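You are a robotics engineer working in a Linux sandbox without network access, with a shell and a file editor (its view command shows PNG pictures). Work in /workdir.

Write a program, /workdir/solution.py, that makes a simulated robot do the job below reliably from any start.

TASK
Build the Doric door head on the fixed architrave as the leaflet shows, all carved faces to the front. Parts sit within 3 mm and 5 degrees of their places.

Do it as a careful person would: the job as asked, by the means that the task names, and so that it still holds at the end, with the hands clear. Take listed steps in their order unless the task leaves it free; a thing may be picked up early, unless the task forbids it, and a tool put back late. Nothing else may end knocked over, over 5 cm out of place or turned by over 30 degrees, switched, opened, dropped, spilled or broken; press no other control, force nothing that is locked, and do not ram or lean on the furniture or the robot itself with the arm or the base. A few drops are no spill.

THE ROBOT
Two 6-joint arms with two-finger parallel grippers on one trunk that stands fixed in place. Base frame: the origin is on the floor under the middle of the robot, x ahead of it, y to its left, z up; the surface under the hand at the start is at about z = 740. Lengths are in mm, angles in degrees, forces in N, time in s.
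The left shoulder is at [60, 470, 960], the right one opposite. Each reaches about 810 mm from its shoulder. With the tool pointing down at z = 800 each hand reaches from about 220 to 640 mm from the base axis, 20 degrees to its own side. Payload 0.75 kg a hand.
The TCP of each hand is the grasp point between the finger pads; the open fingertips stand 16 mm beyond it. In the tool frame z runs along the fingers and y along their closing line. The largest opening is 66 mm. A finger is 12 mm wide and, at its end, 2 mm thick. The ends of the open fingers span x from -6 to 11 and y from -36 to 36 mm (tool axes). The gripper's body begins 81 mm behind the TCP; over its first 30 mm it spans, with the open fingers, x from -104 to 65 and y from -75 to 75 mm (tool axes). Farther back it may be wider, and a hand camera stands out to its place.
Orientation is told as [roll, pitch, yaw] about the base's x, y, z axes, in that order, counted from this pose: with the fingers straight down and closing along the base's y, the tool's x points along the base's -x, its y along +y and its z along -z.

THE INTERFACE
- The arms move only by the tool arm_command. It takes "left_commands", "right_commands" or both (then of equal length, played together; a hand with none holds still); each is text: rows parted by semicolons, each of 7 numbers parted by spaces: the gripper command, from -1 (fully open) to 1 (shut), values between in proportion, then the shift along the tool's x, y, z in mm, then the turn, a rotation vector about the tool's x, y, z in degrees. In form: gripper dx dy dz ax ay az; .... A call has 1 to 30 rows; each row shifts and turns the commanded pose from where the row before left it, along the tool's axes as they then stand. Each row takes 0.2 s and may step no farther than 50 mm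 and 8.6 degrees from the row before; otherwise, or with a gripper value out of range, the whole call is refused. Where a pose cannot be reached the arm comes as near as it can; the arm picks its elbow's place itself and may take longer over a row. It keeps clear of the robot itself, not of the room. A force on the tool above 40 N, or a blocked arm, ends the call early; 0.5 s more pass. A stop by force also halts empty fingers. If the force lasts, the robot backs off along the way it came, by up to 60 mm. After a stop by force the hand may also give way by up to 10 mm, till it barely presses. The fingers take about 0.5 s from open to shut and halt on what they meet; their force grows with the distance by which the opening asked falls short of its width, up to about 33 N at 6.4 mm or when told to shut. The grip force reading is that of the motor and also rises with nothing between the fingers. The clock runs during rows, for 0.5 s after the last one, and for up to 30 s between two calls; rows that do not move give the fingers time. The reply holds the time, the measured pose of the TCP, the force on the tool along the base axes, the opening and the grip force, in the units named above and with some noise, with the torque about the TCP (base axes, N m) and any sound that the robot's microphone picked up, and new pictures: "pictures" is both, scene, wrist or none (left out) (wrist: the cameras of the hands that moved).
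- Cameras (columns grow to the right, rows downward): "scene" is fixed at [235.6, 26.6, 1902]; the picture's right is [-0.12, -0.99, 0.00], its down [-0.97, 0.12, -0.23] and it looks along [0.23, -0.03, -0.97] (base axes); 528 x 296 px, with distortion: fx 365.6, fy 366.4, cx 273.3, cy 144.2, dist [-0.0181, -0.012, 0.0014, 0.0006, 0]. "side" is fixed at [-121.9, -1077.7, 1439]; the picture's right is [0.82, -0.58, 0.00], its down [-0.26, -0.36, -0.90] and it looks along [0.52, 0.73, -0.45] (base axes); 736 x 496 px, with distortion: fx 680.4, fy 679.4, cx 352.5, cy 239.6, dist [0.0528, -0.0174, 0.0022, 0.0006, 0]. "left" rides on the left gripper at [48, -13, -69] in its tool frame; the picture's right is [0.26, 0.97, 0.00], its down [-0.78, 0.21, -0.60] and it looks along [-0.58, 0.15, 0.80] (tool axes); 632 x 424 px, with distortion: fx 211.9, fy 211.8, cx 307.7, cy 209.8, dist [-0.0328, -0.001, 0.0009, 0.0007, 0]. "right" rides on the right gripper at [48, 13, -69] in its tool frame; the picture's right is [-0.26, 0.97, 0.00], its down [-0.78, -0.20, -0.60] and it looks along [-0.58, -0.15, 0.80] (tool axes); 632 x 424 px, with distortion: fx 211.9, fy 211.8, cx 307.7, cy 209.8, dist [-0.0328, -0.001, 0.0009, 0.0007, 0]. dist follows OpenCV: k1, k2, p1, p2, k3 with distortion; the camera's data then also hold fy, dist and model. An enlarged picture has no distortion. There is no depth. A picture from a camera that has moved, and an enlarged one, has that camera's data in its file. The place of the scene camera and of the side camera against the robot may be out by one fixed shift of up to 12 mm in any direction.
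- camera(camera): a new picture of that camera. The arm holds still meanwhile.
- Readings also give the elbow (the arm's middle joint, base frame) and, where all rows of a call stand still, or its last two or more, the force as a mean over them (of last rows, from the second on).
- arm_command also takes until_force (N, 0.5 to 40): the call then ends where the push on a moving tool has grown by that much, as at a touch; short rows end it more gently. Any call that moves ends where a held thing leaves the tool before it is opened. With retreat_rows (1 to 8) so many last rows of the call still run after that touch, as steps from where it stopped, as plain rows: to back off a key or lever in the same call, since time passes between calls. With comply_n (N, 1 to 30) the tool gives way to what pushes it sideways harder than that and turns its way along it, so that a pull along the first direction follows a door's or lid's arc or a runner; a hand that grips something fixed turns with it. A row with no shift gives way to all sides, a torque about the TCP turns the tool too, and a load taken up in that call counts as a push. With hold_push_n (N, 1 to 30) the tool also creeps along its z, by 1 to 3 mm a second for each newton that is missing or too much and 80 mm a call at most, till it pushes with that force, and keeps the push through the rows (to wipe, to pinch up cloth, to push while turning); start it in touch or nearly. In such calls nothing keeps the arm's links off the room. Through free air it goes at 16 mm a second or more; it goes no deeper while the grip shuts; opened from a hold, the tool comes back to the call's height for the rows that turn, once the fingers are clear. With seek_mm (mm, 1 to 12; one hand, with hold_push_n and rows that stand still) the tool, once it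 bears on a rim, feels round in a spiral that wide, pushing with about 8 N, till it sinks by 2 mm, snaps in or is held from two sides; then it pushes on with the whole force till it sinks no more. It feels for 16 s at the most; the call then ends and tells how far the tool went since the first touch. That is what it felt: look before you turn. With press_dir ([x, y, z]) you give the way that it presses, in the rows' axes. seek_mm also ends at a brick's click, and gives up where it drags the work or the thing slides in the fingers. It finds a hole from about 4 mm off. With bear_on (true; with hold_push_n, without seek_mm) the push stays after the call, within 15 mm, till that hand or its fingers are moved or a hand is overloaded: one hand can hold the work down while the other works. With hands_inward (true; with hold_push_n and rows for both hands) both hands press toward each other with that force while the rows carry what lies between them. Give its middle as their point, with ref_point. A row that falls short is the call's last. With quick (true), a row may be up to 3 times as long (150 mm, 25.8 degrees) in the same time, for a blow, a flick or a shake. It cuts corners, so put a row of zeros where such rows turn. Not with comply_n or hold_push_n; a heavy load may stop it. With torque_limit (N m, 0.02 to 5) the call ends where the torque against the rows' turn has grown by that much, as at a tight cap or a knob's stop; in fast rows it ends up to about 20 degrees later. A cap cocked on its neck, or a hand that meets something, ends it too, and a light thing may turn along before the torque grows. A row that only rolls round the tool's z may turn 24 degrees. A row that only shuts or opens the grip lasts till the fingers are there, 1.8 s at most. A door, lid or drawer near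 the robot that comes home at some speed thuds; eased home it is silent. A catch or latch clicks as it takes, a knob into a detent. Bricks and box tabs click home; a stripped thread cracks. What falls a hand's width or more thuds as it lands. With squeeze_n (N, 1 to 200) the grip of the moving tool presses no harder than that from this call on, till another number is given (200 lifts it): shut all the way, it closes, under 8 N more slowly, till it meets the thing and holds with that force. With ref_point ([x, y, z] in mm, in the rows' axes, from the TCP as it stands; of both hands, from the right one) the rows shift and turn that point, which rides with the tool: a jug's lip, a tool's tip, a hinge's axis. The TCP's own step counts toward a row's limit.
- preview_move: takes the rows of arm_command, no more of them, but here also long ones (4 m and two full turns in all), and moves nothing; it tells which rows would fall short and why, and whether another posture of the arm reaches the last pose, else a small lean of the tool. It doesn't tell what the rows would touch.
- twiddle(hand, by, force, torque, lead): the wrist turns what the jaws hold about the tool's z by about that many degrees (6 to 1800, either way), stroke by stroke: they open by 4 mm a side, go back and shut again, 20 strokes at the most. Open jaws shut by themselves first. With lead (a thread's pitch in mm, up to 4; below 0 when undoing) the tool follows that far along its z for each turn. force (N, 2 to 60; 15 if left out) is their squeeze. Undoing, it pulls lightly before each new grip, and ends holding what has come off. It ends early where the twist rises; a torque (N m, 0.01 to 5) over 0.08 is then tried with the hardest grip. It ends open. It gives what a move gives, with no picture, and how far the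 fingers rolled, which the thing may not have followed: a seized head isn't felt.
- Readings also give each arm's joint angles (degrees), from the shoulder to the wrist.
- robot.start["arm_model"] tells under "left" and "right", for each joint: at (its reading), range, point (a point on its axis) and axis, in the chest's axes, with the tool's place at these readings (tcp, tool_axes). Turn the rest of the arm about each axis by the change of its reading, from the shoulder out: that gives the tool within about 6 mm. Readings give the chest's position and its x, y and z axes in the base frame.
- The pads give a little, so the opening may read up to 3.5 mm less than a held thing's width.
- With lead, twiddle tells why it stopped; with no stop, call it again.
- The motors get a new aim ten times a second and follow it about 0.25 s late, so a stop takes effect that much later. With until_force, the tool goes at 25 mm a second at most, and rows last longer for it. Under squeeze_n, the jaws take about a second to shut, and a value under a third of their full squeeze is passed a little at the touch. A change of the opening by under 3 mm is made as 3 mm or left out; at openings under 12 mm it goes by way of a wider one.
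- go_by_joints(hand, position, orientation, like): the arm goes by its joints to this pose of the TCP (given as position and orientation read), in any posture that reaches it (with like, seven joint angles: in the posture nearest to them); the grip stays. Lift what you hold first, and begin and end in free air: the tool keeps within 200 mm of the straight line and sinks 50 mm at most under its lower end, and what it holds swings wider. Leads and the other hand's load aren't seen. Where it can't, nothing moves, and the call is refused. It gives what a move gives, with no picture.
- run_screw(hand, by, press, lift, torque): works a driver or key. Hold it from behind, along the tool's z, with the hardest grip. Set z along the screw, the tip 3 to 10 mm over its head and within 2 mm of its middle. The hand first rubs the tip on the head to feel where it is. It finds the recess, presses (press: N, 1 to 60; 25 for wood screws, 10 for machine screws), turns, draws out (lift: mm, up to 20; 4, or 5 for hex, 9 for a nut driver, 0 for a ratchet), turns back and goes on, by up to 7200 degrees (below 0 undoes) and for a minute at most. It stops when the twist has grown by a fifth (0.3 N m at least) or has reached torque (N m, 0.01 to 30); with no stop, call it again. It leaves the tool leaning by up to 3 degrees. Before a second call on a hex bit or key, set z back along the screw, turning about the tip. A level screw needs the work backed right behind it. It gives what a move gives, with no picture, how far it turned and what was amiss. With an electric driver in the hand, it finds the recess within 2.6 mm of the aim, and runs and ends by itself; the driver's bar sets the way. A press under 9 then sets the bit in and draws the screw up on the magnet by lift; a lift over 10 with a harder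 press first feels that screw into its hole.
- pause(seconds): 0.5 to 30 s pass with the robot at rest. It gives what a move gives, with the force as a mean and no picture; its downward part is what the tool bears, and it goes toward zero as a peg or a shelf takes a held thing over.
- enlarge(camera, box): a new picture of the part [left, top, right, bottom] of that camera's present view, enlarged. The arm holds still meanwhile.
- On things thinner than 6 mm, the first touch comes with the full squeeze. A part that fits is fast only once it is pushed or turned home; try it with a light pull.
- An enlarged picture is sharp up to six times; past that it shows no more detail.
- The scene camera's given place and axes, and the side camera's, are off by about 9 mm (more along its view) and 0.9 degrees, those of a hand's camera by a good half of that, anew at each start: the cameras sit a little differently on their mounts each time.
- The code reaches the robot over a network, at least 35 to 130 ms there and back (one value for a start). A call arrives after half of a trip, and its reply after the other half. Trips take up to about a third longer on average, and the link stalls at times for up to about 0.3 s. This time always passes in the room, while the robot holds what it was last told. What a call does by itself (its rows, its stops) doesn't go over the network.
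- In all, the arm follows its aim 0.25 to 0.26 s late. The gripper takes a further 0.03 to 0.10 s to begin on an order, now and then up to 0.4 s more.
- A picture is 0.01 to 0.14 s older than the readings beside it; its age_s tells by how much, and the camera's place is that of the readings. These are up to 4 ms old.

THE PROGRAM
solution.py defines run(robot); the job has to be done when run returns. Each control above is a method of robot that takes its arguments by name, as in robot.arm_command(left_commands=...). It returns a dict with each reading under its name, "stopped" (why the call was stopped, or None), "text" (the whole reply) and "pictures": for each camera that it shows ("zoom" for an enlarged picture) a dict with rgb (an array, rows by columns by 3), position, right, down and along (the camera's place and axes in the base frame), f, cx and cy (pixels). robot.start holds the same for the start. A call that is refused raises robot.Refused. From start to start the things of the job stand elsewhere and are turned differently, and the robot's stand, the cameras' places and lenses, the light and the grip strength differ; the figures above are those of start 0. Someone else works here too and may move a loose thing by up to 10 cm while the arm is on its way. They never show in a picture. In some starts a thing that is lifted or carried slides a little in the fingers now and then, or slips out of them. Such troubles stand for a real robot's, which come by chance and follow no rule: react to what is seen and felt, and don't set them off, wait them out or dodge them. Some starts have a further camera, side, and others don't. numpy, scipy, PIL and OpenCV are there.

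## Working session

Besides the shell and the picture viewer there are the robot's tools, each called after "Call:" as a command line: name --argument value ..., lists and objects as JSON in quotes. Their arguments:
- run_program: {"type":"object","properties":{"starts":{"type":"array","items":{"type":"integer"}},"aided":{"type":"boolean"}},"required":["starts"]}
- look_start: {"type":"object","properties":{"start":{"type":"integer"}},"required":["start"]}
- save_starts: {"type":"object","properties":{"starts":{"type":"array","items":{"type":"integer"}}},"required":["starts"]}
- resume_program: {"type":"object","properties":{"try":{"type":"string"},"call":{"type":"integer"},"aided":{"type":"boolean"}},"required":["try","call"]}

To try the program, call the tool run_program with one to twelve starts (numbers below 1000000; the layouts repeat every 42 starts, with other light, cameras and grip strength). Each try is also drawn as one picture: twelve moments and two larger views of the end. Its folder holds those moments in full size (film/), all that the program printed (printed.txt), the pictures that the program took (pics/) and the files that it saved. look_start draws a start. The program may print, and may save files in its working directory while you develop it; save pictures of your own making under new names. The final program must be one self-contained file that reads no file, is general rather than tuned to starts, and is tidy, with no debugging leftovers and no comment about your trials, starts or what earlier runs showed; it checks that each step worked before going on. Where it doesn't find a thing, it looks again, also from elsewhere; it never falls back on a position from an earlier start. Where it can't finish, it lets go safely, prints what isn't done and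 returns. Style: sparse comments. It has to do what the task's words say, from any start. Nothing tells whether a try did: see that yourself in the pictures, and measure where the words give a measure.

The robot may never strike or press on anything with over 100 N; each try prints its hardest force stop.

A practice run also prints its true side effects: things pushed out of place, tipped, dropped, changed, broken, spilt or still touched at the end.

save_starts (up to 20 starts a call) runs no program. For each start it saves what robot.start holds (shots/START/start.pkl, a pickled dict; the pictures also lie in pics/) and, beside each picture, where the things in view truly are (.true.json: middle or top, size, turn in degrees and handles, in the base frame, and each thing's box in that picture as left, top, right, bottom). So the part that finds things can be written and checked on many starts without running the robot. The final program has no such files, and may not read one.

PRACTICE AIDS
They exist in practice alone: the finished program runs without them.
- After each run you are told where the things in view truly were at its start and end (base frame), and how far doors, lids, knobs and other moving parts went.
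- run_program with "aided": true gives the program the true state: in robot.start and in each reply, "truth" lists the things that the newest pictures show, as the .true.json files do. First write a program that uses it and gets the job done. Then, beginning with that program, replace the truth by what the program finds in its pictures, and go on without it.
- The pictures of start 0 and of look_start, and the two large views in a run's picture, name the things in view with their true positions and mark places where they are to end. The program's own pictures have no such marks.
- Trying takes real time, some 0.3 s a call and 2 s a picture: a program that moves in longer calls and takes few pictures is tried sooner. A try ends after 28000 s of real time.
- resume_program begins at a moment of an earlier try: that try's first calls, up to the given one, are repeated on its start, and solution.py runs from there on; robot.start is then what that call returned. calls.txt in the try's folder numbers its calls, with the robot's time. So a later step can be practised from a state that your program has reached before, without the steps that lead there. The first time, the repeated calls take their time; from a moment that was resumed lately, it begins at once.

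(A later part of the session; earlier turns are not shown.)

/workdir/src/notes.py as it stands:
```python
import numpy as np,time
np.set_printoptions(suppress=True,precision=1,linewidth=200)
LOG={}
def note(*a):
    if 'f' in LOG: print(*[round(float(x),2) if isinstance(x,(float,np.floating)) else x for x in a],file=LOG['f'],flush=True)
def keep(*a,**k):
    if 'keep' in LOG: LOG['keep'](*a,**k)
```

```bash
cd /workdir; cat src/vision.py src/arms.py
```

```text
from shapes import *


# ---------------------------------------------------------------- fitting the models to edges in pictures

def sample(image, where):
    where = where.astype('f4')
    return cv2.remap(image, where[..., 0], where[..., 1], cv2.INTER_LINEAR, borderMode=cv2.BORDER_REPLICATE)


def camera_pose(data):
    u, _, v = np.linalg.svd(np.array([data['right'], data['down'], data['along']]).T)
    return pose(u @ v, data['position'])


class Picture:
    def __init__(self, data):
        self.rgb, self.given = data['rgb'], camera_pose(data)
        self.size = np.array(self.rgb.shape[1::-1])
        self.f, self.c = vec(data['f'], data.get('fy', data['f'])), vec(data['cx'], data['cy'])
        self.dist = np.zeros(5) if data.get('dist') is None else np.array(data['dist'], float)
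        self.tone = cv2.GaussianBlur(np.sqrt(self.rgb.astype('f4') + 6), (0, 0), 0.8)
        self.gx, self.gy = (cv2.Scharr(self.tone, -1, a, b, scale=1 / 32) for a, b in ((1, 0), (0, 1)))
        self.red = 2 * np.log(self.tone[..., 0] / self.tone[..., 1])
        self.grain = max(0.025, float(np.median(norm(self.gx[::3, ::3]))))

    def project(self, Q):
        x, y = (Q[:, :2] / np.maximum(Q[:, 2:], 1.0)).T
        k1, k2, p1, p2, k3 = self.dist
        r = np.minimum(x * x + y * y, 1.3 * norm(self.c / self.f) ** 2)
        g = 1 + r * (k1 + r * (k2 + r * k3))
        return np.c_[x * g + 2 * p1 * x * y + p2 * (r + 2 * x * x), y * g + p1 * (r + 2 * y * y) + 2 * p2 * x * y] * self.f + self.c

    def rays(self, uv):
        flat = cv2.undistortPoints(((uv - self.c) / self.f).reshape(-1, 1, 2), np.eye(3), self.dist)[:, 0]
        return unit(np.c_[flat, np.ones(len(flat))])

    def inside(self, uv, border=3):
        return ((uv > border) & (uv < self.size - 1 - border)).all(1)


class Outline:
    """The edge points of some bodies that a picture should show."""

    def __init__(self, pic, C, bodies, others, spacing=4.0, most=400):
        self.pic, eye, parts = pic, C[:3, 3], []
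        for k, b in enumerate(bodies):
            s, M = b.shape, inv(C) @ b.T
            Q = apply(M, s.P)
            uv = pic.project(Q)
            step = norm(pic.project(Q + s.tangent @ M[:3, :3].T) - uv)
            view = s.P - inv(M)[:3, 3]
            rim = (view * s.face1).sum(1) * (view * s.face2).sum(1) < 0
            ok = (Q[:, 2] > 8) & pic.inside(uv) & (rim | ~s.smooth) & (step * Q[:, 2] > 0.15 * pic.f[0])
            share = step * s.share
            i = np.flatnonzero(ok & (s.lot < share / max(spacing, share[ok].sum() / (2.5 * most))))
            parts.append((np.full(len(i), k), s.P[i], s.tangent[i], apply(b.T, s.P[i]), s.tangent[i] @ b.T[:3, :3].T, rim[i]))
        who, P, tangent, X, t, rim = (np.concatenate(c) for c in zip(*parts))
        rays, everything, distance = unit(X - eye), list(bodies) + list(others), norm(X - eye)
        i = np.flatnonzero(cast(everything, eye, rays)[0] > distance - 0.4)
        aside = unit(np.cross(t[i], rays[i])) / pic.f[0]
        if len(i) > 8:
            # of edges that fall together in the picture, one counts
            near, j = cKDTree(rays[i]).query(rays[i], 8)
            rank = distance[i] - 1000 * rim[i]
            covered = (np.abs((rays[i][j] * aside[:, None]).sum(2)) * pic.f[0] ** 2 < 1.5) & (near * pic.f[0] < 3 * spacing)
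            covered &= (np.abs((aside[j] * aside[:, None]).sum(2)) * pic.f[0] ** 2 > 0.97) & (rank[j] < rank[:, None])
            single = ~(covered & (norm(np.cross(X[i][j] - X[i, None], t[i, None])) > 0.3)).any(1)
            i, aside = i[single], aside[single]
        sides = cast(everything, eye, np.vstack([rays[i] - 2.5 * aside, rays[i] + 2.5 * aside]))[1].reshape(2, -1)
        clear = (sides != ROBOT).all(0)
        i, sides = i[clear], sides[:, clear]
        self.who, self.P, self.tangent = who[i], P[i], tangent[i]
        self.known, self.step = (sides != UNKNOWN).all(0), REDNESS[sides[1]] - REDNESS[sides[0]]
        self.place(C, bodies)

    def place(self, C, bodies):
        T = (inv(C) @ np.array([b.T for b in bodies]))[self.who]
        self.Q = np.einsum('nij,nj->ni', T[:, :3, :3], self.P) + T[:, :3, 3]
        self.uv = self.pic.project(self.Q)
        t = self.pic.project(self.Q + 0.1 * np.einsum('nij,nj->ni', T[:, :3, :3], self.tangent)) - self.uv
        self.normal = np.c_[t[:, 1], -t[:, 0]] / (norm(t)[:, None] + 1e-12)

    def search(self, reach):
        """The best few picture edges across each point, and how well they suit it."""
        pic, n = self.pic, self.normal
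        s = np.arange(-reach - 2, reach + 3)
        line = self.uv[:, None] + s[None, :, None] * n[:, None]
        t = 1.5 * np.c_[-n[:, 1], n[:, 0]][:, None]
        gx, gy = (sum(sample(g, line + k * t) for k in (-1, 0, 1)) / 3 for g in (pic.gx, pic.gy))
        nx, ny = n[:, 0, None, None], n[:, 1, None, None]
        across, along, red = norm(gx * nx + gy * ny), norm(gy * nx - gx * ny), sample(pic.red, line)
        a, m, b = across[:, 1:-3], across[:, 2:-2], across[:, 3:-1]
        peak = (m >= a) & (m > b) & (m > 2 * along[:, 2:-2]) & (m > 2 * pic.grain)
        miss = (red[:, 4:] - red[:, :-4] - self.step[:, None]) / (0.11 + 0.3 * np.abs(self.step[:, None]))
        suits = np.where(self.known[:, None], 0.15 + 0.85 * np.exp(-0.5 * miss ** 2), 0.6)
        worth = peak * suits * m / (m + 5 * pic.grain)
        where = s[2:-2] + peak * 0.5 * (a - b) / np.minimum(a - 2 * m + b, -1e-9)
        top = np.argsort(-worth, 1)[:, :4]
        self.worth = np.take_along_axis(worth, top, 1)
        self.found = self.uv[:, None] + np.take_along_axis(where, top, 1)[..., None] * n[:, None]
        # parallel model edges close by compete for the same picture edge
        j = cKDTree(self.uv).query(self.uv, list(range(1, min(len(n), 12) + 1)))[1]
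        to = self.uv[j] - self.uv[:, None]
        off = (to * n[:, None]).sum(2)
        beside = (np.abs((n[j] * n[:, None]).sum(2)) > 0.985) & (norm(to) < 20)
        self.rivals = np.c_[np.where(beside & (off < -0.5), off, -99).max(1), np.where(beside & (off > 0.5), off, 99).min(1)]

    def match(self, sigma):
        """Each point's distance to its edge and that match's weight."""
        d = ((self.found - self.uv[:, None]) * self.normal[:, None]).sum(2)
        near = np.exp(-0.5 * (d / sigma) ** 2)
        rivals = np.exp(-0.5 * ((d[..., None] - self.rivals[:, None]) / sigma) ** 2).sum(2)
        p = self.worth * near
        own = p * near / (near + rivals + 1e-12)
        self.fit = p.max(1)
        return (own * d).sum(1) / (own.sum(1) + 1e-9), own.sum(1) / (p.sum(1) + 0.15)

    def pull(self):
        """Pixels along the normal per mm of motion, in the camera's axes."""
        n = self.normal * self.pic.f / self.Q[:, 2:]
        return np.c_[n, -(n * self.Q[:, :2]).sum(1) / self.Q[:, 2]]


class Fit:
    """Fits a camera's pose and those of some bodies to pictures taken from one place.

    `camera` and the values of `priors` are an expected pose and its covariance; bodies without one stay put.
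    """

    def __init__(self, pics, C, camera, bodies, priors, others=(), sigmas=(2.5, 1.6, 1.0, 0.8), most=400):
        self.C, self.bodies = C, [b.moved(b.T) for b in bodies]
        for turn, sigma in enumerate(sigmas):
            if turn in (0, len(sigmas) // 2):
                self.outlines = [Outline(p, self.C, self.bodies, others, 4.0, most) for p in pics]
                self.outlines = [o for o in self.outlines if len(o.who)]
            for o in self.outlines:
                o.search(int(2.5 * sigma + 2))
            for _ in range(4):
                self.improve(sigma, camera, [priors.get(b) for b in bodies])
        count, hits = np.zeros(len(bodies)), np.zeros(len(bodies))
        for o in self.outlines:
            o.match(0.9)
            count += np.bincount(o.who, minlength=len(bodies))
            hits += np.bincount(o.who, o.fit, len(bodies))
        self.score, self.support = hits.sum() / max(count.sum(), 1), hits.sum() - 0.2 * count.sum()
        self.T, self.count = {b: c.T for b, c in zip(bodies, self.bodies)}, dict(zip(bodies, count))
        self.scores = dict(zip(bodies, hits / np.maximum(count, 1)))

    def improve(self, sigma, camera, priors):
        free = [k for k, prior in enumerate(priors) if prior]
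        poses = [self.C] + [self.bodies[k].T for k in free]
        middles = np.array([b.middle for b in self.bodies])
        pivots = [self.C[:3, 3]] + [middles[k] for k in free]
        H, g = np.zeros((6 * len(poses),) * 2), np.zeros(6 * len(poses))
        for o in self.outlines:
            d, w = o.match(sigma)
            pull, X = o.pull() @ self.C[:3, :3].T, apply(self.C, o.Q)
            own = np.c_[pull, np.cross(X - middles[o.who], pull) * RAD]
            J = np.hstack([-np.c_[pull, np.cross(X - pivots[0], pull) * RAD]] + [own * (o.who == k)[:, None] for k in free])
            w = w / (2 * max(sigma, 1.0)) ** 2
            H += J.T @ (J * w[:, None])
            g += J.T @ (w * d)
        for i, (expected, cov) in enumerate([camera or (self.C, 1e-12 * np.eye(6))] + [priors[k] for k in free]):
            block, W = slice(6 * i, 6 * i + 6), np.linalg.inv(cov)
            H[block, block] += W
            g[block] -= W @ offset(poses[i], expected, pivots[i])
        self.cov = np.linalg.inv(H)
        poses = [nudge(T, d, about) for T, d, about in zip(poses, 1.2 * (self.cov @ g).reshape(-1, 6), pivots)]
        self.C = poses[0]
        for k, T in zip(free, poses[1:]):
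            self.bodies[k].T = T
        for o in self.outlines:
            o.place(self.C, self.bodies)


def edge_maps(pic, blur, small):
    """Per edge direction: how much of an edge, and of a step in redness, lies near each pixel."""
    xx, xy, yy = ((a * b).sum(2) for a, b in ((pic.gx, pic.gx), (pic.gx, pic.gy), (pic.gy, pic.gy)))
    red_x, red_y = (cv2.Sobel(pic.red, -1, a, b, scale=1 / 8) for a, b in ((1, 0), (0, 1)))
    maps = []
    for w in np.arange(8, dtype='f4') * np.float32(np.pi / 8):
        c, s = np.cos(w), np.sin(w)
        power = np.maximum(c * c * xx + 2 * c * s * xy + s * s * yy, 0)
        facing = np.square(np.square(power / (xx + yy + 1e-9)))
        both = np.dstack([facing * power / (power + (6 * pic.grain) ** 2), facing * (c * red_x + s * red_y)])
        both = cv2.resize(both, None, fx=1 / small, fy=1 / small, interpolation=cv2.INTER_AREA)
        edge, step = cv2.split(cv2.GaussianBlur(both, (0, 0), blur / small) * blur)
        maps.append(np.dstack([edge - cv2.blur(edge, (int(8 * blur / small) | 1,) * 2), np.clip(2.5 * step, -0.6, 0.6)]))
    return np.array(maps)


def rough_poses(pic, C, bodies, others, reach, rolls, backs, blur=3.0, keep=4):
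    """Camera poses, panned by up to `reach` pixels, from which the bodies would look as pictured."""
    o = Outline(pic, C, bodies, others, 5.0, 120)
    if len(o.who) < 12:
        return []
    small = 2
    maps = edge_maps(pic, blur, small)
    some = np.random.default_rng(0).permutation(len(o.who))[:450]
    angle = np.round(np.arctan2(o.normal[some, 1], o.normal[some, 0]) / np.pi * 8).astype(int) % 16
    step = (o.step * o.known)[some] * np.where(angle < 8, 1, -1)
    Q, uv = o.Q[some], o.uv[some]
    z = unit(np.median(Q, 0))
    x = unit(np.cross([0, 1, 0], z))
    axes = np.array([x, np.cross(z, x), z])
    slopes = [(pic.project(Q @ rot(0.1 * a).T) - uv) * 10 for a in axes] + [pic.project(Q + z) - uv]
    g = np.arange(-int(reach / blur), int(reach / blur) + 1) * blur / pic.f[0] / RAD
    pans = np.array([p for p in product(g, g) if np.hypot(*p) <= 1.05 * g[-1]])
    panned = (pans[:, :1, None] * slopes[0] + pans[:, 1:, None] * slopes[1]).astype('f4') / small
    h, w = maps.shape[1:3]
    found = []
    for roll, back in product(rolls, backs):
        u, v = (panned + ((uv + roll * slopes[2] + back * slopes[3] + 0.5) / small).astype('f4')).astype('i4').transpose(2, 0, 1)
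        seen = (u >= 0) & (u < w) & (v >= 0) & (v < h)
        got = maps.reshape(-1, 2)[np.where(seen, (angle % 8 * h + v) * w + u, 0)]
        score = ((got[..., 0] + 3 * got[..., 1] * step) * seen).mean(1)
        found += [(score[i], *pans[i], roll, back) for i in np.argsort(-score)[:40]]
    best = []
    for f in np.array(sorted(found, reverse=True)):
        if len(best) < keep and all(norm(f[1:3] - other[1:3]) * RAD * pic.f[0] > 2.2 * blur for other in best):
            best.append(f)
    return [C @ inv(pose(rot(f[1:4] @ axes), f[4] * z)) for f in best]
from vision import *
from notes import *


# ---------------------------------------------------------------- the arms: calibration and control

PAD = vec(2, 0, 8)


class Setback(Exception):
    """A step didn't work; the state has to be looked at afresh."""


class Arm:
    """One arm. Its true tool pose is base * chain(readings + offsets), learnt from what its camera sees."""
    OPEN = 66.0
    FRICTION = vec(0.13, 0.84, 0.32, 0.18, 0.12, 0.11)
    # joint offsets, camera mount, base, and joint errors that hold only near one posture
    DOUBT = np.r_[1.2, 1.2, 1.2, 2, 2, 2.5, [5] * 3, [0.5] * 3, 16, 16, 2, 0.3, 0.3, 1, 0.05, 0.08, 0.1, 0.12, 0.12, 0.12]

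    def __init__(self, name, start):
        self.name, self.side = name, 1 if name == 'left' else -1
        self.chain = Chain(vec(*start['arm_model'][name]['point'][1]) + np.round(start['chest position']))
        self.x, self.cov = np.zeros(24), np.diag(self.DOUBT ** 2)
        self.opening, self.known_aim, self.parked, self.calibrated = self.OPEN, False, False, False
        self.held = self.hold = self.release = None
        self.q = self.aim = None
        self.read(start)
        self.lens = inv(self.chain.tool(self.q)) @ camera_pose(start['pictures'][name])
        self.aim, self.bias, self.heading = self.q.copy(), np.zeros(6), np.zeros(6)

    def read(self, reply):
        roll, pitch, yaw = reply[self.name + '_orientation']
        q = self.chain.joints(pose(rz(yaw) @ ry(pitch) @ rx(roll) @ DOWN, reply[self.name + '_position']))
        if self.q is not None:
            self.forget(np.exp(-(np.abs(q - self.q).max() / 25) ** 2))
        self.q, self.gap, self.angles = q, reply[self.name + '_finger_gap'], reply[self.name + '_joint angles']

    def forget(self, keep):
        scale = np.r_[np.ones(18), np.full(6, keep)]
        self.x, self.cov = self.x * scale, self.cov * np.outer(scale, scale) + np.diag((1 - scale ** 2) * self.DOUBT ** 2)

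    def base(self):
        return nudge(np.eye(4), self.x[12:18], self.chain.shoulder)

    def tool(self, q=None):
        return self.base() @ self.chain.tool((self.q if q is None else q) + self.x[:6] + self.x[18:])

    def joints(self, T):
        return self.chain.joints(inv(self.base()) @ T) - self.x[:6] - self.x[18:]

    def mount(self):
        return nudge(self.lens, self.x[6:12], self.lens[:3, 3])

    def expect(self, q):
        """The camera's pose at these readings, its covariance and its slope against the calibration."""
        T = self.tool(q)
        C = T @ self.mount()
        J = self.chain.jacobian(q + self.x[:6], apply(inv(self.base()), C[:3, 3]))
        base = np.eye(6)
        base[:3, 3:] = np.cross(np.eye(3), C[:3, 3] - self.chain.shoulder).T * RAD
        H = np.hstack([J, np.kron(np.eye(2), T[:3, :3]), base, J])
        return C, H @ self.cov @ H.T + spread(0.15, 0.05), H

    def learn(self, q, seen, seen_cov):
        C, S, H = self.expect(q)
        gain = self.cov @ H.T @ np.linalg.inv(S)
        change = gain @ offset(seen, C, C[:3, 3])
        self.x = self.x + change
        self.cov = self.cov - gain @ (S - seen_cov) @ gain.T + np.diag((0.04 * change) ** 2 + (0.002 * self.DOUBT) ** 2)

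    def sag(self, q):
        _, points, _ = self.chain.frames(q)
        elbow, wrist = norm((points[2:4] - points[0])[:, :2])
        return vec(0, -0.0013 * elbow - 0.0018 * wrist, -0.0017 * (wrist - elbow), 0, 0, 0)

    def lead(self, path):
        """The aims that draw the joints along a path against their friction."""
        aims, last = [], self.q.copy()
        for q in path:
            moves = np.abs(q - last) > 0.02
            self.heading = np.where(moves, np.sign(q - last), self.heading)
            last = np.where(moves, q, last)
            aims.append(q + self.bias + self.sag(q) + self.heading * self.FRICTION)
        return aims

    def note_lag(self, share):
        """Whatever a joint trails its aim by, beyond its sag and friction, is put down to bias."""
        self.bias = self.bias + share * (self.aim - self.q - self.sag(self.q) - self.heading * self.FRICTION - self.bias)

    def correction(self, error, about, weights):
        """Joint changes for a small error; joints that would have to turn round are left out where they can be."""
        J, e = weights @ self.chain.jacobian(self.q, about), weights @ error
        best = (e @ e, np.zeros(6))
        for used in product((0, 1), repeat=6):
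            A = J * used
            d = np.linalg.solve(A.T @ A + 0.3 * np.eye(6), A.T @ e)
            slop = (0.03 + 0.15 * self.FRICTION * (d * self.heading < 0)) * norm(A, 0)
            cost = norm(A @ d - e) ** 2 + slop @ slop
            if cost < best[0]:
                best = (cost, d)
        return best[1]

    def rows(self, aims):
        rows, T = [], self.chain.tool(self.aim)
        for aim in aims:
            step = inv(T) @ self.chain.tool(aim)
            T = T @ step
            rows.append(' '.join('%.4f' % v for v in (1 - 2 * self.opening / self.OPEN, *step[:3, 3], *rotvec(step[:3, :3]))))
        return ';'.join(rows)


class Arms:
    def __init__(self, robot):
        self.robot = robot
        self.both = [Arm(name, robot.start) for name in ('left', 'right')]

    def read(self, reply):
        for arm in self.both:
            arm.read(reply)
            if arm.held:
                arm.held.T = arm.tool() @ arm.hold
        return reply

    def take_aim(self, arm):
        """Makes the robot's commanded pose a known one again; for free air only."""
        if not arm.known_aim:
            aim = arm.q + arm.sag(arm.q)
            T = arm.chain.tool(aim)
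            R = T[:3, :3] @ DOWN
            turns = vec(np.arctan2(R[2, 1], R[2, 2]), -np.arcsin(R[2, 0]), np.arctan2(R[1, 0], R[0, 0])) / RAD
            try:
                self.read(self.robot.go_by_joints(hand=arm.name, position=T[:3, 3].tolist(), orientation=turns.tolist(),
                                                  like=list(arm.angles)))
            except self.robot.Refused:
                return
            arm.aim, arm.bias, arm.heading, arm.known_aim = aim, np.zeros(6), np.zeros(6), True

    def send(self, aims, rest=1, **options):
        """Plays equally long lists of joint aims, cut into rows that the robot takes."""
        paths = {arm: [arm.aim] for arm in aims}
        for step in zip(*aims.values()):
            n = 1
            for (arm, path), aim in zip(paths.items(), step):
                mm, deg = apart(arm.chain.tool(path[-1]), arm.chain.tool(aim))
                n = max(n, int(max(mm / 44, deg / 7.8, np.abs(aim - path[-1]).max() / 12)) + 1)
            for path, aim in zip(paths.values(), step):
                path += list(np.linspace(path[-1], aim, n + 1)[1:])
        paths = {arm: path[1:] + path[-1:] * rest for arm, path in paths.items()}
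        for i in range(0, max(map(len, paths.values())), 30):
            rows = {arm.name + '_commands': arm.rows(path[i:i + 30]) for arm, path in paths.items()}
            reply = self.read(self.robot.arm_command(**rows, **options))
            for arm, path in paths.items():
                arm.aim = path[i:i + 30][-1]
            if reply['stopped']:
                for arm in paths:
                    arm.aim, arm.bias, arm.known_aim = arm.q + arm.sag(arm.q), np.zeros(6), False
                raise Setback('a move was stopped: %s' % reply['stopped'])
            if any(arm.held and arm.gap < 12 for arm in paths):
                raise Setback('a part has slipped out')

    def follow(self, paths, rest=1, learn=1.0):
        self.send({arm: arm.lead(path) for arm, path in paths.items()}, rest)
        for arm in paths:
            arm.note_lag(learn)

    def glide(self, goals, step=12.0, **options):
        """Moves the tools along straight lines."""
        n = max(int(max(mm / step, deg / 6)) + 1 for mm, deg in (apart(arm.tool(), T) for arm, T in goals.items()))
        self.follow({arm: [arm.joints(blend(arm.tool(), T, (i + 1) / n)) for i in range(n)] for arm, T in goals.items()}, **options)

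    def settle(self, goals, slack, turn, axes=None, points=None, tries=4):
        """Brings the tools to their goals within `slack` mm along the axes.

        Tells by how many times that it missed; infinite if something is in the way.
        """
        for attempt in range(tries + 1):
            paths, worst = {}, 0
            for arm, T in goals.items():
                weights = np.kron(np.eye(2), (T[:3, :3] if axes is None else axes).T) / np.r_[slack, [turn] * 3][:, None]
                about = apply(arm.tool(), points[arm] if points else PAD)
                error = offset(T, arm.tool(), about)
                note('   settle', arm.name[0], error, np.abs(weights @ error).max())  #D
                if attempt and norm(error[:3]) > 8:
                    return np.inf
                worst = max(worst, np.abs(weights @ error).max())
                if np.abs(weights @ error).max() > 1:
                    paths[arm] = [arm.q + 0.85 * arm.correction(error, about, weights)]
            if not paths or attempt == tries:
                return worst
            self.follow(paths)

    def grip(self, openings, wait=2):
        for arm, mm in openings.items():
            arm.opening = float(np.clip(mm, 0, arm.OPEN))
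        self.send({arm: [arm.aim] for arm in openings}, wait)
```

```bash
cd /workdir; cat src/planning.py src/shapes.py
```

```text
from overhead import *


# ---------------------------------------------------------------- room for the hand

def lattice(xs, ys, zs):
    return np.array(list(product(xs, ys, zs)), float)


def finger_points():
    points = []
    for z in (16, 12, 8, 3, -3, -10, -18, -27, -36, -45, -58):
        s = min((16 - z) / 60, 1)
        xs = np.linspace(-4 - 24 * s, 10 + 18 * s, 3 + int(4 * s))
        points += [(x, 0, z) for x in xs] + [(x, 2 + 24 * s, z) for x in xs[::2]]
    return np.array(points)


FINGER, LENS = finger_points(), vec(48, 0, -69)
PALM = np.vstack([lattice(np.linspace(-36, 30, 6), np.linspace(-78, 78, 12), [-69]), lattice([-36, 30], np.linspace(-78, 78, 9), [-102]),
                  lattice([35, 48, 62], [-27, -13, 0, 13, 27], [-68, -80, -93]),
                  lattice(np.linspace(-119, -59, 5), [-24, -8, 8, 24], [-87, -137]), lattice([-119], [-24, 0, 24], [-112]),
                  *(np.c_[circle(0, 0, 42, 10), np.full(10, z)] for z in (-125, -160, -200, -240))])


def hand_points(opening):
    one = FINGER + (0, opening / 2, 0)
    return np.vstack([one, one * (1, -1, 1), PALM])


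class Obstacles:
    """Upright boxes over the footprints of things; all that lies under a top counts as solid."""

    def __init__(self, bodies, fixtures=()):
        rows = []
        for corners in [apply(b.T, piece) for b in bodies for piece in b.shape.pieces] + list(fixtures):
            (x, y), (a, b), turn = cv2.minAreaRect(corners[:, :2].astype('f4'))
            rows.append((x, y, a / 2, b / 2, np.cos(turn * RAD), np.sin(turn * RAD), corners[:, 2].max()))
        self.boxes = np.array(rows, 'f4').reshape(-1, 7)

    def plus(self, bodies):
        more = Obstacles(bodies)
        more.boxes = np.vstack([self.boxes, more.boxes])
        return more

    def landings(self, shape, turns, start, ray):
        """For each turn, the pose in which a part that comes along a ray first bears on something."""
        P = (shape.P[::len(shape.P) // 50] - shape.middle) @ turns.transpose(0, 2, 1)
        way = np.zeros(len(turns))
        for _ in range(16):
            X = P + (start + way[:, None] * ray)[:, None]
            way += np.maximum(np.minimum(self.clearance(X) + 2, (TABLE_Z - X[..., 2].min(1)) / ray[2]), 0)
        return [pose(R, start + t * ray - R @ shape.middle) for R, t in zip(turns, way)]

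    def clearance(self, P, most=30.0):
        """The least distance of each set of points (..., n, 3) from the boxes."""
        flat = P.reshape(-1, 3).astype('f4')
        best = np.full(len(flat), most, 'f4')
        lo, hi = flat.min(0) - most, flat.max(0) + most
        for x, y, a, b, c, s, top in self.boxes:
            wx, wy = abs(c) * a + abs(s) * b, abs(s) * a + abs(c) * b
            if top > lo[2] and x + wx > lo[0] and x - wx < hi[0] and y + wy > lo[1] and y - wy < hi[1]:
                i = np.flatnonzero(flat[:, 2] < top + most)
                dx, dy, dz = flat[i, 0] - x, flat[i, 1] - y, flat[i, 2] - top
                d = np.array([np.abs(c * dx + s * dy) - a, np.abs(c * dy - s * dx) - b, dz])
                best[i] = np.minimum(best[i], np.sqrt((np.maximum(d, 0) ** 2).sum(0)) + np.minimum(d.max(0), 0))
        return best.reshape(P.shape[:-1]).min(-1)


# ---------------------------------------------------------------- grasps

def pinches(axis, width, centres, risk, angles, play=6.0, skews=(0,), tips=(0,), backs=(0,)):
    """Grasps that close along an axis of a part, with the pads at the centres, turned about that axis by the angles.

    With `skews` and `tips` the fingers come askew by so many degrees, and turn or tip the standing part as they shut;
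    `backs` make the grip shallower by so many mm.
    """
    e, start = np.eye(3)[axis], -UP if axis < 2 else vec(0, 1, 0)
    rows = []
    for centre, angle, flip, skew, tip, back in product(centres, angles, (1, -1), skews, tips, backs):
        z = rot(angle * e) @ start
        T = pose(np.array([np.cross(flip * e, z), flip * e, z]).T, centre - back * z) @ at(*-PAD)
        taking = nudge(T, vec(0, 0, 0, tip, 0, skew), vec(*centre))
        rows.append((T, taking, width, min(width + 2 * play, Arm.OPEN), risk + abs(skew) / 20 + abs(tip) / 12 + back / 3))
    return rows


class Grasps:
    """Tool poses in a part's frame when holding and when taking it, with width, opening to come with, and risk."""

    def __init__(self, *groups):
        self.T, self.taking, self.width, self.opening, self.risk = (np.array(c, float) for c in zip(*sum(groups, [])))
        self.points = np.array([np.vstack([hand_points(opening), hand_points(width)[:2 * len(FINGER)]])
                                for opening, width in zip(self.opening, self.width)], 'f4')

    def distrust(self, g):
        P = apply(self.taking, PALM[::25])
        self.risk += 1.5 * np.exp(-(norm(P - P[g]).mean(1) / 30) ** 2)

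    def blindness(self, shape):
        """The risk that comes of the camera's standing too steeply over the part to see its foot."""
        eye = apply(self.T, LENS[None])[:, 0]
        beside = np.maximum(eye - shape.hi, shape.lo - eye)[:, :2].max(1)
        return np.maximum(28 - np.arctan2(beside, eye[:, 2]) / RAD, 0) / 3

    def costs(self, arm, body, obstacles, lift=0.0, least=1.1, taking=False):
        """How awkward each grasp is for a part that is also to be held `lift` mm higher."""
        tools = body.T @ (self.taking if taking else self.T)
        q = np.array([arm.joints(raised(tools, h)) for h in (0, lift)])
        usable = arm.chain.allows(q).all(0) & (tools[:, 2, 2] < -0.2)
        if taking and body.T[2, 2] < 0.9:
            usable &= (self.taking == self.T).all((1, 2))
        i = np.flatnonzero(usable)
        P = apply(tools[i].astype('f4'), self.points[i])
        above = P[..., 2].min(1, initial=np.inf) > TABLE_Z + least + 0.7
        i, P, cost = i[above], P[above], np.full(len(tools), np.inf)
        if len(i):
            q, (blades, palm, shut) = q[:, i], np.split(P, [2 * len(FINGER), -2 * len(FINGER)], 1)
            around = obstacles.plus([body])
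            room = np.min([around.clearance(blades, 10), 0.6 * around.clearance(palm, 16), obstacles.clearance(shut, 10) + 1], 0)
            strain = (np.maximum(55 - q[..., 2].min(0), 0) / 12) ** 2 + np.maximum(25 - q[..., 4].min(0), 0) / 6
            strain += np.maximum(np.abs(q[0, :, 5]) - 110, 0) / 60 + np.maximum(np.abs(q[0, :, 3]) - 90, 0) / 30
            cost[i] = np.where(room > least, self.risk[i] + strain + 1.5 * (1 + tools[i, 2, 2]) + 5 / np.maximum(room, 1), np.inf)
        return cost


def held_as(arm):
    return Grasps([(inv(arm.hold), inv(arm.hold), arm.gap, arm.release, 0)])


ROUND, TILTS = np.arange(0, 360, 10), np.arange(-60, 61, 5)
GRASPS = dict(
    triglyph=Grasps(pinches(0, 52, [(0, -7, 53), (0, 7, 53)], 0.3, ROUND), pinches(0, 52, [(0, 0, 33)], 0.6, ROUND),
                    pinches(1, 40, [(0, 0, 53), (0, 0, 33)], 0.3, ROUND), pinches(1, 40, [(-15, 0, 53), (15, 0, 53)], 0.6, TILTS)),
    panel=Grasps(pinches(1, 33, [(0, 0.6, 50)], 0.9, np.arange(-75, 76, 5)),
                 pinches(1, 33, [(x, 0.6, 42) for x in (-8, 0, 8)], 0.4, np.arange(-75, 76, 5)),
                 pinches(1, 33, [(0, 0.6, 32.5)], 0.6, ROUND),
                 pinches(1, 28.1, [(x, 3.05, 57.5) for x in (-23, 23)], 1.2, np.arange(-75, 76, 5), 8),
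                 pinches(1, 33, [(0, 0.6, 42)], 1.0, (-60, -50, -40, -30, 30, 40, 50, 60), 16, (-45, -35, -25, -15, 15, 25, 35, 45)),
                 pinches(1, 33, [(0, 0.6, 45)], 1.0, range(-45, 46, 15), 16, (-20, 0, 20), (-30, -22, -14, 14, 22, 30)),
                 pinches(0, 61.1, [(0, 15, 32.5), (0, 17.5, 32.5), (0, -14, 32.5), (0, -15.8, 32.5)], 5.0, ROUND)),
    dentil=Grasps(pinches(0, 28, [(0, -13, 15)], 0, np.arange(-60, 66, 5), 5), pinches(0, 28, [(0, -9, 11.5)], 0.7, ROUND, 5, backs=(0, 4)),
                  pinches(1, 27.7, [(0, -4.05, 15), (0, -4.05, 11.5)], 0.7, ROUND, 5, backs=(0, 4)),
                  pinches(2, 23, [(0, -7, 11.5), (0, -3, 11.5)], 0.7, ROUND, 5, backs=(0, 4)),
                  pinches(0, 28, [(0, -9, 14)], 2.5, TILTS[::2], 10, (-30, -15, 15, 30)),
                  pinches(1, 27.7, [(0, -4.05, 14)], 3.0, TILTS[::2], 10, (-30, -15, 15, 30))))


def board_grasps(kind, width, z):
    """For one hand near the middle, and for two at the ends, where the cameras had best look past the ends."""
    half = SHAPES[kind].hi[0]
    GRASPS[kind] = Grasps(*(pinches(1, width, [(x, 0, z)], (x / 20) ** 2, TILTS) for x in range(-45, 46, 15)))
    ends = Grasps(pinches(1, width, [(s * (half - d), 0, z) for s in (-1, 1) for d in (20, 35, 50)], 0, TILTS))
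    ends.risk += np.maximum(half + 50 - np.abs(apply(ends.T, LENS[None])[:, 0, 0]), 0) / 15
    return ends


BOARDS = dict(band=board_grasps('band', 42, 26), corona=board_grasps('corona', 58, 13.5), crown=board_grasps('crown', 57.8, 20))


# ---------------------------------------------------------------- paths

def ease(t):
    t = np.clip(t, 0, 1)
    return t * t * (3 - 2 * t)


def lifted(arm, T, by, reach=585):
    """The tool so much higher, and drawn in as far as the wrist's reach then demands."""
    wrist = T[:3, 3] - T[:3, 2] * Chain.HAND - apply(arm.base(), arm.chain.shoulder)
    out = np.sqrt(max(max(norm(wrist), reach) ** 2 - (wrist[2] + by) ** 2, 1))
    return at(*wrist[:2] * min(out / norm(wrist[:2]) - 1, 0), by) @ T


STEPS = np.linspace(0, 1, 41)
ACROSS, ARCH = ease((STEPS - 0.12) / 0.76), ease(STEPS / 0.3) * ease((1 - STEPS) / 0.3)
HEIGHTS = (0, 15, 30, 50, 75, 100, 130, 165, 200)
BOWS = sorted(product(HEIGHTS, (0, 50, 110)), key=lambda b: b[0] + 1.5 * b[1])


def timed(arms, tools, P, obstacles, margin=1.0):
    """Joint paths through the tool poses, slow at both ends; None unless they are in reach and keep the points P clear."""
    q = np.array([arm.joints(T) for arm, T in zip(arms, tools)])
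    jumps = np.abs(np.diff(q, axis=1)).max((0, 2))
    if jumps.max() > 25 or not arms[0].chain.allows(q[:, 4:-4], 8).all():
        return None
    room = np.minimum(obstacles.clearance(P), P[..., 2].min(1) - TABLE_Z)
    gone = [norm(P - P[i]).mean(1) for i in (0, -1)]
    need = np.minimum(20, np.minimum(room[0] + 0.15 * gone[0], room[-1] + 0.15 * gone[1]) - 2)
    if (room < np.minimum(need, margin * need)).any():
        return None
    # a stretched arm or a board's weight turns speed into readings of force
    top_step = 22 if arms[0].held and arms[0].held.kind in BOARDS else 44
    top_turn = np.clip(0.12 * (q[:, 1:, 2].min(0) - 25), 2.5, 10)
    pace = np.maximum(norm(np.diff(P, axis=0)).max(1) / np.minimum(10 + 0.3 * np.minimum(*gone)[1:], top_step),
                      np.maximum(jumps / 10, np.abs(np.diff(q[..., :3], axis=1)).max((0, 2)) / top_turn))
    clock = np.r_[0, np.cumsum(pace + 1e-6)]
    ticks = np.linspace(0, clock[-1], int(clock[-1]) + 2)[1:]
    return {arm: list(np.array([np.interp(ticks, clock, joint) for joint in path.T]).T) for arm, path in zip(arms, q)}


def route(arm, start, end, obstacles, points, margin=1.0, bows=BOWS):
    """A joint path that bows up and back as little as it needs to keep the points (tool frame) clear; None if there is none."""
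    by_joints = [arm.tool(start + k * (end - start)) for k in ACROSS]
    upright = [pose(blend(by_joints[0], by_joints[-1], k)[:3, :3], T[:3, 3]) for k, T in zip(ACROSS, by_joints)]
    heavy = arm.held and arm.held.kind in BOARDS
    ways = [upright] if heavy else [upright, by_joints] if arm.held else [by_joints]
    for (height, back), plain in product(bows, ways):
        tools = np.array([lifted(arm, at(-back * h) @ T, height * h, 550 if heavy else 585) for T, h in zip(plain, ARCH)])
        paths = timed([arm], [tools], apply(tools, points), obstacles, margin)
        if paths:
            return paths[arm]
    return None


def shared_route(arms, goal, obstacles):
    """The same for a board that both hands hold."""
    body = arms[0].held
    points = np.vstack([body.shape.P[::12]] + [apply(inv(arm.hold), hand_points(arm.gap)) for arm in arms])
    starts = [arm.tool() @ arm.hold for arm in arms]
    lead = np.abs(goal[2, 3] - starts[0][2, 3]) * (ease(STEPS / 0.5) - ACROSS)[::1 if goal[2, 3] > starts[0][2, 3] else -1]
    for margin, height in product((1, 0.5), HEIGHTS):
        poses = [np.array([raised(blend(T, goal, k), h) for k, h in zip(ACROSS, lead + height * ARCH)]) for T in starts]
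        paths = timed(arms, [T @ inv(arm.hold) for arm, T in zip(arms, poses)], apply(poses[0], points), obstacles, margin)
        if paths:
            return paths
    return None
from geometry import *


# ---------------------------------------------------------------- part models (x across, front towards -y, z up)

TABLE, CREAM, TAN, BRICK, WALNUT, PAPER, ROBOT, UNKNOWN = range(8)
REDNESS = vec(0.0, 0.18, 0.28, 0.5, 0.41, 0.15, 0.0, 0.0)


def inset(poly, by):
    d = unit(np.roll(poly, -1, 0) - poly)
    n = np.c_[-d[:, 1], d[:, 0]]
    n *= np.sign((n * (poly.mean(0) - poly)).sum())
    m = np.roll(n, 1, 0)
    return poly + by * (n + m) / (1 + (n * m).sum(1))[:, None]


def prism(poly, z0, z1, top=0.0, foot=0.0):
    poly = np.array(poly, float)
    rings = [(poly, z0 + foot), (poly, z1 - top)] + [(inset(poly, c), z) for c, z in ((foot, z0), (top, z1)) if c]
    return np.vstack([np.c_[ring, np.full(len(ring), z)] for ring, z in rings])


def box(x0, x1, y0, y1, z0, z1, top=0.0, foot=0.0):
    return prism([(x0, y0), (x1, y0), (x1, y1), (x0, y1)], z0, z1, top, foot)


def block(x0, x1, y0, y1, z0, z1, bevel=0.8):
    middle, half = vec(x0 + x1, y0 + y1, z0 + z1) / 2, vec(x1 - x0, y1 - y0, z1 - z0) / 2
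    return np.array([middle + signs * (half - bevel + bevel * e) for signs in product((-1, 1), repeat=3) for e in np.eye(3)])


def circle(x, y, r, n=12):
    a = np.arange(n) * 2 * np.pi / n
    return np.c_[x + r * np.cos(a), y + r * np.sin(a)]


def hull2(points):
    return cv2.convexHull(np.round(points).astype('i4'))


class Shape:
    """A union of convex pieces, with points along its creases."""

    def __init__(self, *groups, edges=True):
        self.pieces = [np.array(v, float) for _, pieces in groups for v in pieces]
        self.stuff = [stuff for stuff, pieces in groups for _ in pieces]
        hulls = [ConvexHull(v) for v in self.pieces]
        self.planes = [h.equations[np.unique(h.equations.round(4), axis=0, return_index=True)[1]].astype('f4')
                       for h in hulls]
        self.corners = np.vstack(self.pieces)
        self.lo, self.hi = self.corners.min(0), self.corners.max(0)
        self.middle = (self.lo + self.hi) / 2
        if edges:
            self.trace(hulls)

    def depth(self, P):
        return np.min([(P @ p[:, :3].T + p[:, 3]).max(-1) for p in self.planes], 0)

    def trace(self, hulls):
        rows = []
        for h in hulls:
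            for f, k in product(range(len(h.simplices)), range(3)):
                n1, n2 = h.equations[f, :3], h.equations[h.neighbors[f, k], :3]
                if h.neighbors[f, k] > f and n1 @ n2 < 0.9999:
                    a, b = h.points[np.delete(h.simplices[f], k)]
                    length = norm(b - a)
                    s = np.arange(int(length / (0.6 if length < 100 else 1.5)) + 1)
                    rows.append(np.c_[a + np.outer((s + 0.5) / len(s), b - a),
                                      np.tile([*unit(b - a), *n1, *n2, length / len(s)], (len(s), 1)),
                                      (s * 0.618034 + 0.37 * len(rows)) % 1])
        e = np.vstack(rows)
        u, v = e[:, 6:9], np.cross(e[:, 3:6], e[:, 6:9])
        solid = sum((self.depth(e[:, :3] + 0.1 * (np.cos(w) * u + np.sin(w) * v)) < 0).astype(int)
                    for w in (np.arange(24) + 0.5) * np.pi / 12)
        # gentle creases and those of a chamfer that faces down show only on the outline
        smooth = ((u * e[:, 9:12]).sum(1) > 0.82) | (np.abs(e[:, [8, 11]] + 0.7) < 0.05).any(1)
        keep = np.where(smooth, solid <= 12, (np.abs(solid - 12) > 2) & (solid < 23))
        self.P, self.tangent, self.face1, self.face2 = np.split(e[keep, :12], 4, 1)
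        self.share, self.lot, self.smooth = e[keep, 12], e[keep, 13], smooth[keep]

    def cast(self, origin, rays, reach, stuff):
        """Shortens `reach` along each ray to its first hit, noting what was hit."""
        with np.errstate(divide='ignore', invalid='ignore'):
            a, b = (self.lo - origin) / rays, (self.hi - origin) / rays
            near, far = np.minimum(a, b).max(1), np.maximum(a, b).min(1)
            some = np.flatnonzero((near <= far) & (far > 0) & (near < reach))
            if not len(some):
                return
            d, best, what = rays[some].astype('f4').T, reach[some], stuff[some]
            for p, m in zip(self.planes, self.stuff):
                slope = p[:, :3] @ d
                t = -(p[:, :3] @ origin + p[:, 3] + 0.02).astype('f4')[:, None] / slope
                near = np.where(slope < 0, t, -1e9).max(0)
                hit = (near < np.where(slope >= 0, t, 1e9).min(0)) & (near > 0) & (near < best)
                best[hit], what[hit] = near[hit], m
            reach[some], stuff[some] = best, what


FRIEZE_Z, FRIEZE_H, BAND_H, SLOT_Z, CORONA_H = 58.0, 66.0, 36.0, 13.0, 17.7
BAND_Y, CORONA_Y, CROWN_Y = -1.3, -12.45, -14.55
TENONS = (-171.0, -57.0, 57.0, 171.0)
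SLOTS = tuple(50.0 * (i - 3.5) for i in range(8))


def tenon(x, z):
    return box(x - 12, x + 12, -6, 6, z, z + 12, 1.5)


def pins(x, y, z):
    return [prism(circle(s * x, y, 4), z, z + 9, 1.5) for s in (-1, 1)]


def architrave():
    regulae = [box(x - 26, x + 26, -23, -20, 48.8, 51.3) for x in TENONS]
    return Shape((TAN, [box(-225, 225, -40.3, 40, 0, 17.5, 0.6)] + [tenon(x, FRIEZE_Z) for x in TENONS]),
                 (CREAM, [box(-199, 199, -20, 20, 17.5, 51.3), box(-204, 204, -25.3, 20, 51.3, FRIEZE_Z, 0.6)] + regulae))


def triglyph():
    h = FRIEZE_H
    bars = [prism([(a, -15.9), (a + 4.1, -20), (b - 4.1, -20), (b, -15.9)], 0, 56)
            for a, b in ((-26, -8.7), (-8.7, 8.7), (8.7, 26))]
    return Shape((BRICK, [box(-26, 26, 4.25, 20, 0, h), box(-19.65, 19.65, -4.25, 4.25, 0, h),
                          box(-26, 26, -15.9, -4.25, 0, h), box(-26, 26, -20, -15.9, 56, h), tenon(0, h)] + bars))


def panel():
    rosette = np.vstack([np.insert(circle(0, 32.5, r, 20), 1, y, 1) for r, y in ((22.4, -11), (19.8, -15.9))])
    tongues = [box(a, b, -3.95, 3.95, 0, 65, 0.8, 0.8) for a, b in ((-36.9, -29), (29, 36.9))]
    return Shape((CREAM, [box(-30.55, 30.55, -11, 17.1, 0, 65, 0.8, 0.8), rosette] + tongues))


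def band():
    pieces = [box(-204.8, 204.8, -11, 21, 0, BAND_H), box(-204.8, 204.8, -21, -11, 0, SLOT_Z)]
    for a, b in zip((None,) + SLOTS, SLOTS + (None,)):
        left = [(-204.8, -11), (-204.8, -21)] if a is None else [(a + 9.05, -11), (a + 5.9, -21)]
        right = [(204.8, -21), (204.8, -11)] if b is None else [(b - 5.9, -21), (b - 9.05, -11)]
        pieces.append(prism(left + right, SLOT_Z, BAND_H))
    return Shape((CREAM, pieces), (TAN, pins(150, 3, BAND_H)))


def dentil():
    tail = prism([(-5.15, -1.5), (5.15, -1.5), (8.55, 9.8), (-8.55, 9.8)], 0, 23, 1.25, 1.1)
    return Shape((WALNUT, [box(-14.1, 14.1, -17.9, 0, 0, 23, 0.8, 0.8), tail]))


def corona():
    return Shape((CREAM, [block(-212.8, 212.8, -29, 29, 0, CORONA_H)]), (TAN, pins(120, -4, CORONA_H)))


def crown():
    rings = [np.array([(x, y, z) for x in (e - 226.5, 226.5 - e) for y in (e - 28.9, 28.9)])
             for z, e in ((0, 14), (4.5, 13.5), (8.5, 10.7), (12, 7), (15.5, 3.3), (19, 0.7), (22, 0), (26, 0))]
    return Shape((BRICK, [np.vstack(rings[:2]), np.vstack(rings[1:3]), np.vstack(rings[2:])]))


def leaflet():
    strips = [[(x, 19.1 * k + t - 95, 31.75 * k) for x in (-210, 210) for k in (i, i + 1) for t in (0, 4)] for i in range(8)]
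    return Shape((PAPER, strips + [box(-210, 210, -95, 95, 0, 3)]))


SHAPES = {make.__name__: make() for make in (architrave, triglyph, panel, band, dentil, corona, crown, leaflet)}

RESTS = [np.eye(3), rx(90), rx(-90), rx(180), ry(90), ry(-90)]


class Body:
    def __init__(self, kind, T=None, shape=None):
        self.kind, self.T, self.shape = kind, T, shape or SHAPES[kind]
        self.seat, self.facing, self.doubtful = None, 0.0, False

    @property
    def middle(self):
        return apply(self.T, self.shape.middle)

    @property
    def perched(self):
        return apply(self.T, self.shape.corners)[:, 2].min() > TABLE_Z + 10

    @property
    def lie(self):
        return max(RESTS, key=lambda R: R[2] @ self.T[2, :3])

    def moved(self, T):
        return Body(self.kind, T, self.shape)


def cast(bodies, origin, rays):
    reach, stuff = np.full(len(rays), 5000.0), np.full(len(rays), UNKNOWN)
    down = rays[:, 2] < -0.05
    t = (TABLE_Z - origin[2]) / rays[down, 2]
    x, y, _ = (origin + rays[down] * t[:, None]).T
    reach[down] = t + 40
    stuff[down] = np.where((x > 200) & (x < 950) & (np.abs(y) < 570), TABLE, UNKNOWN)
    for b in bodies:
        R = b.T[:3, :3]
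        b.shape.cast((origin - b.T[:3, 3]) @ R, rays @ R, reach, stuff)
    return reach, stuff


def finger(s):
    blade = [(x, s * y, z) for x in (-5, 11) for y, z in ((-1, 18), (4, 18))]
    waist = [(x, s * y, -31) for x in (-26, 22) for y in (2, 20)]
    root = [(x, s * y, z) for x in (-30, 31) for y in (4, 29) for z in (-40, -56)]
    slide = box(-20, 22, min(4 * s, 29 * s), max(4 * s, 29 * s), -75, -50)
    return Shape((ROBOT, [blade + waist, waist + root, slide]), edges=False)


FINGERS = {s: finger(s) for s in (-1, 1)}


def fingers(tool, opening):
    return [Body('finger', tool @ at(y=s * opening / 2), shape) for s, shape in FINGERS.items()]
Body.__getstate__ = lambda b: {k: v for k, v in b.__dict__.items() if k != 'shape'}  #D
```

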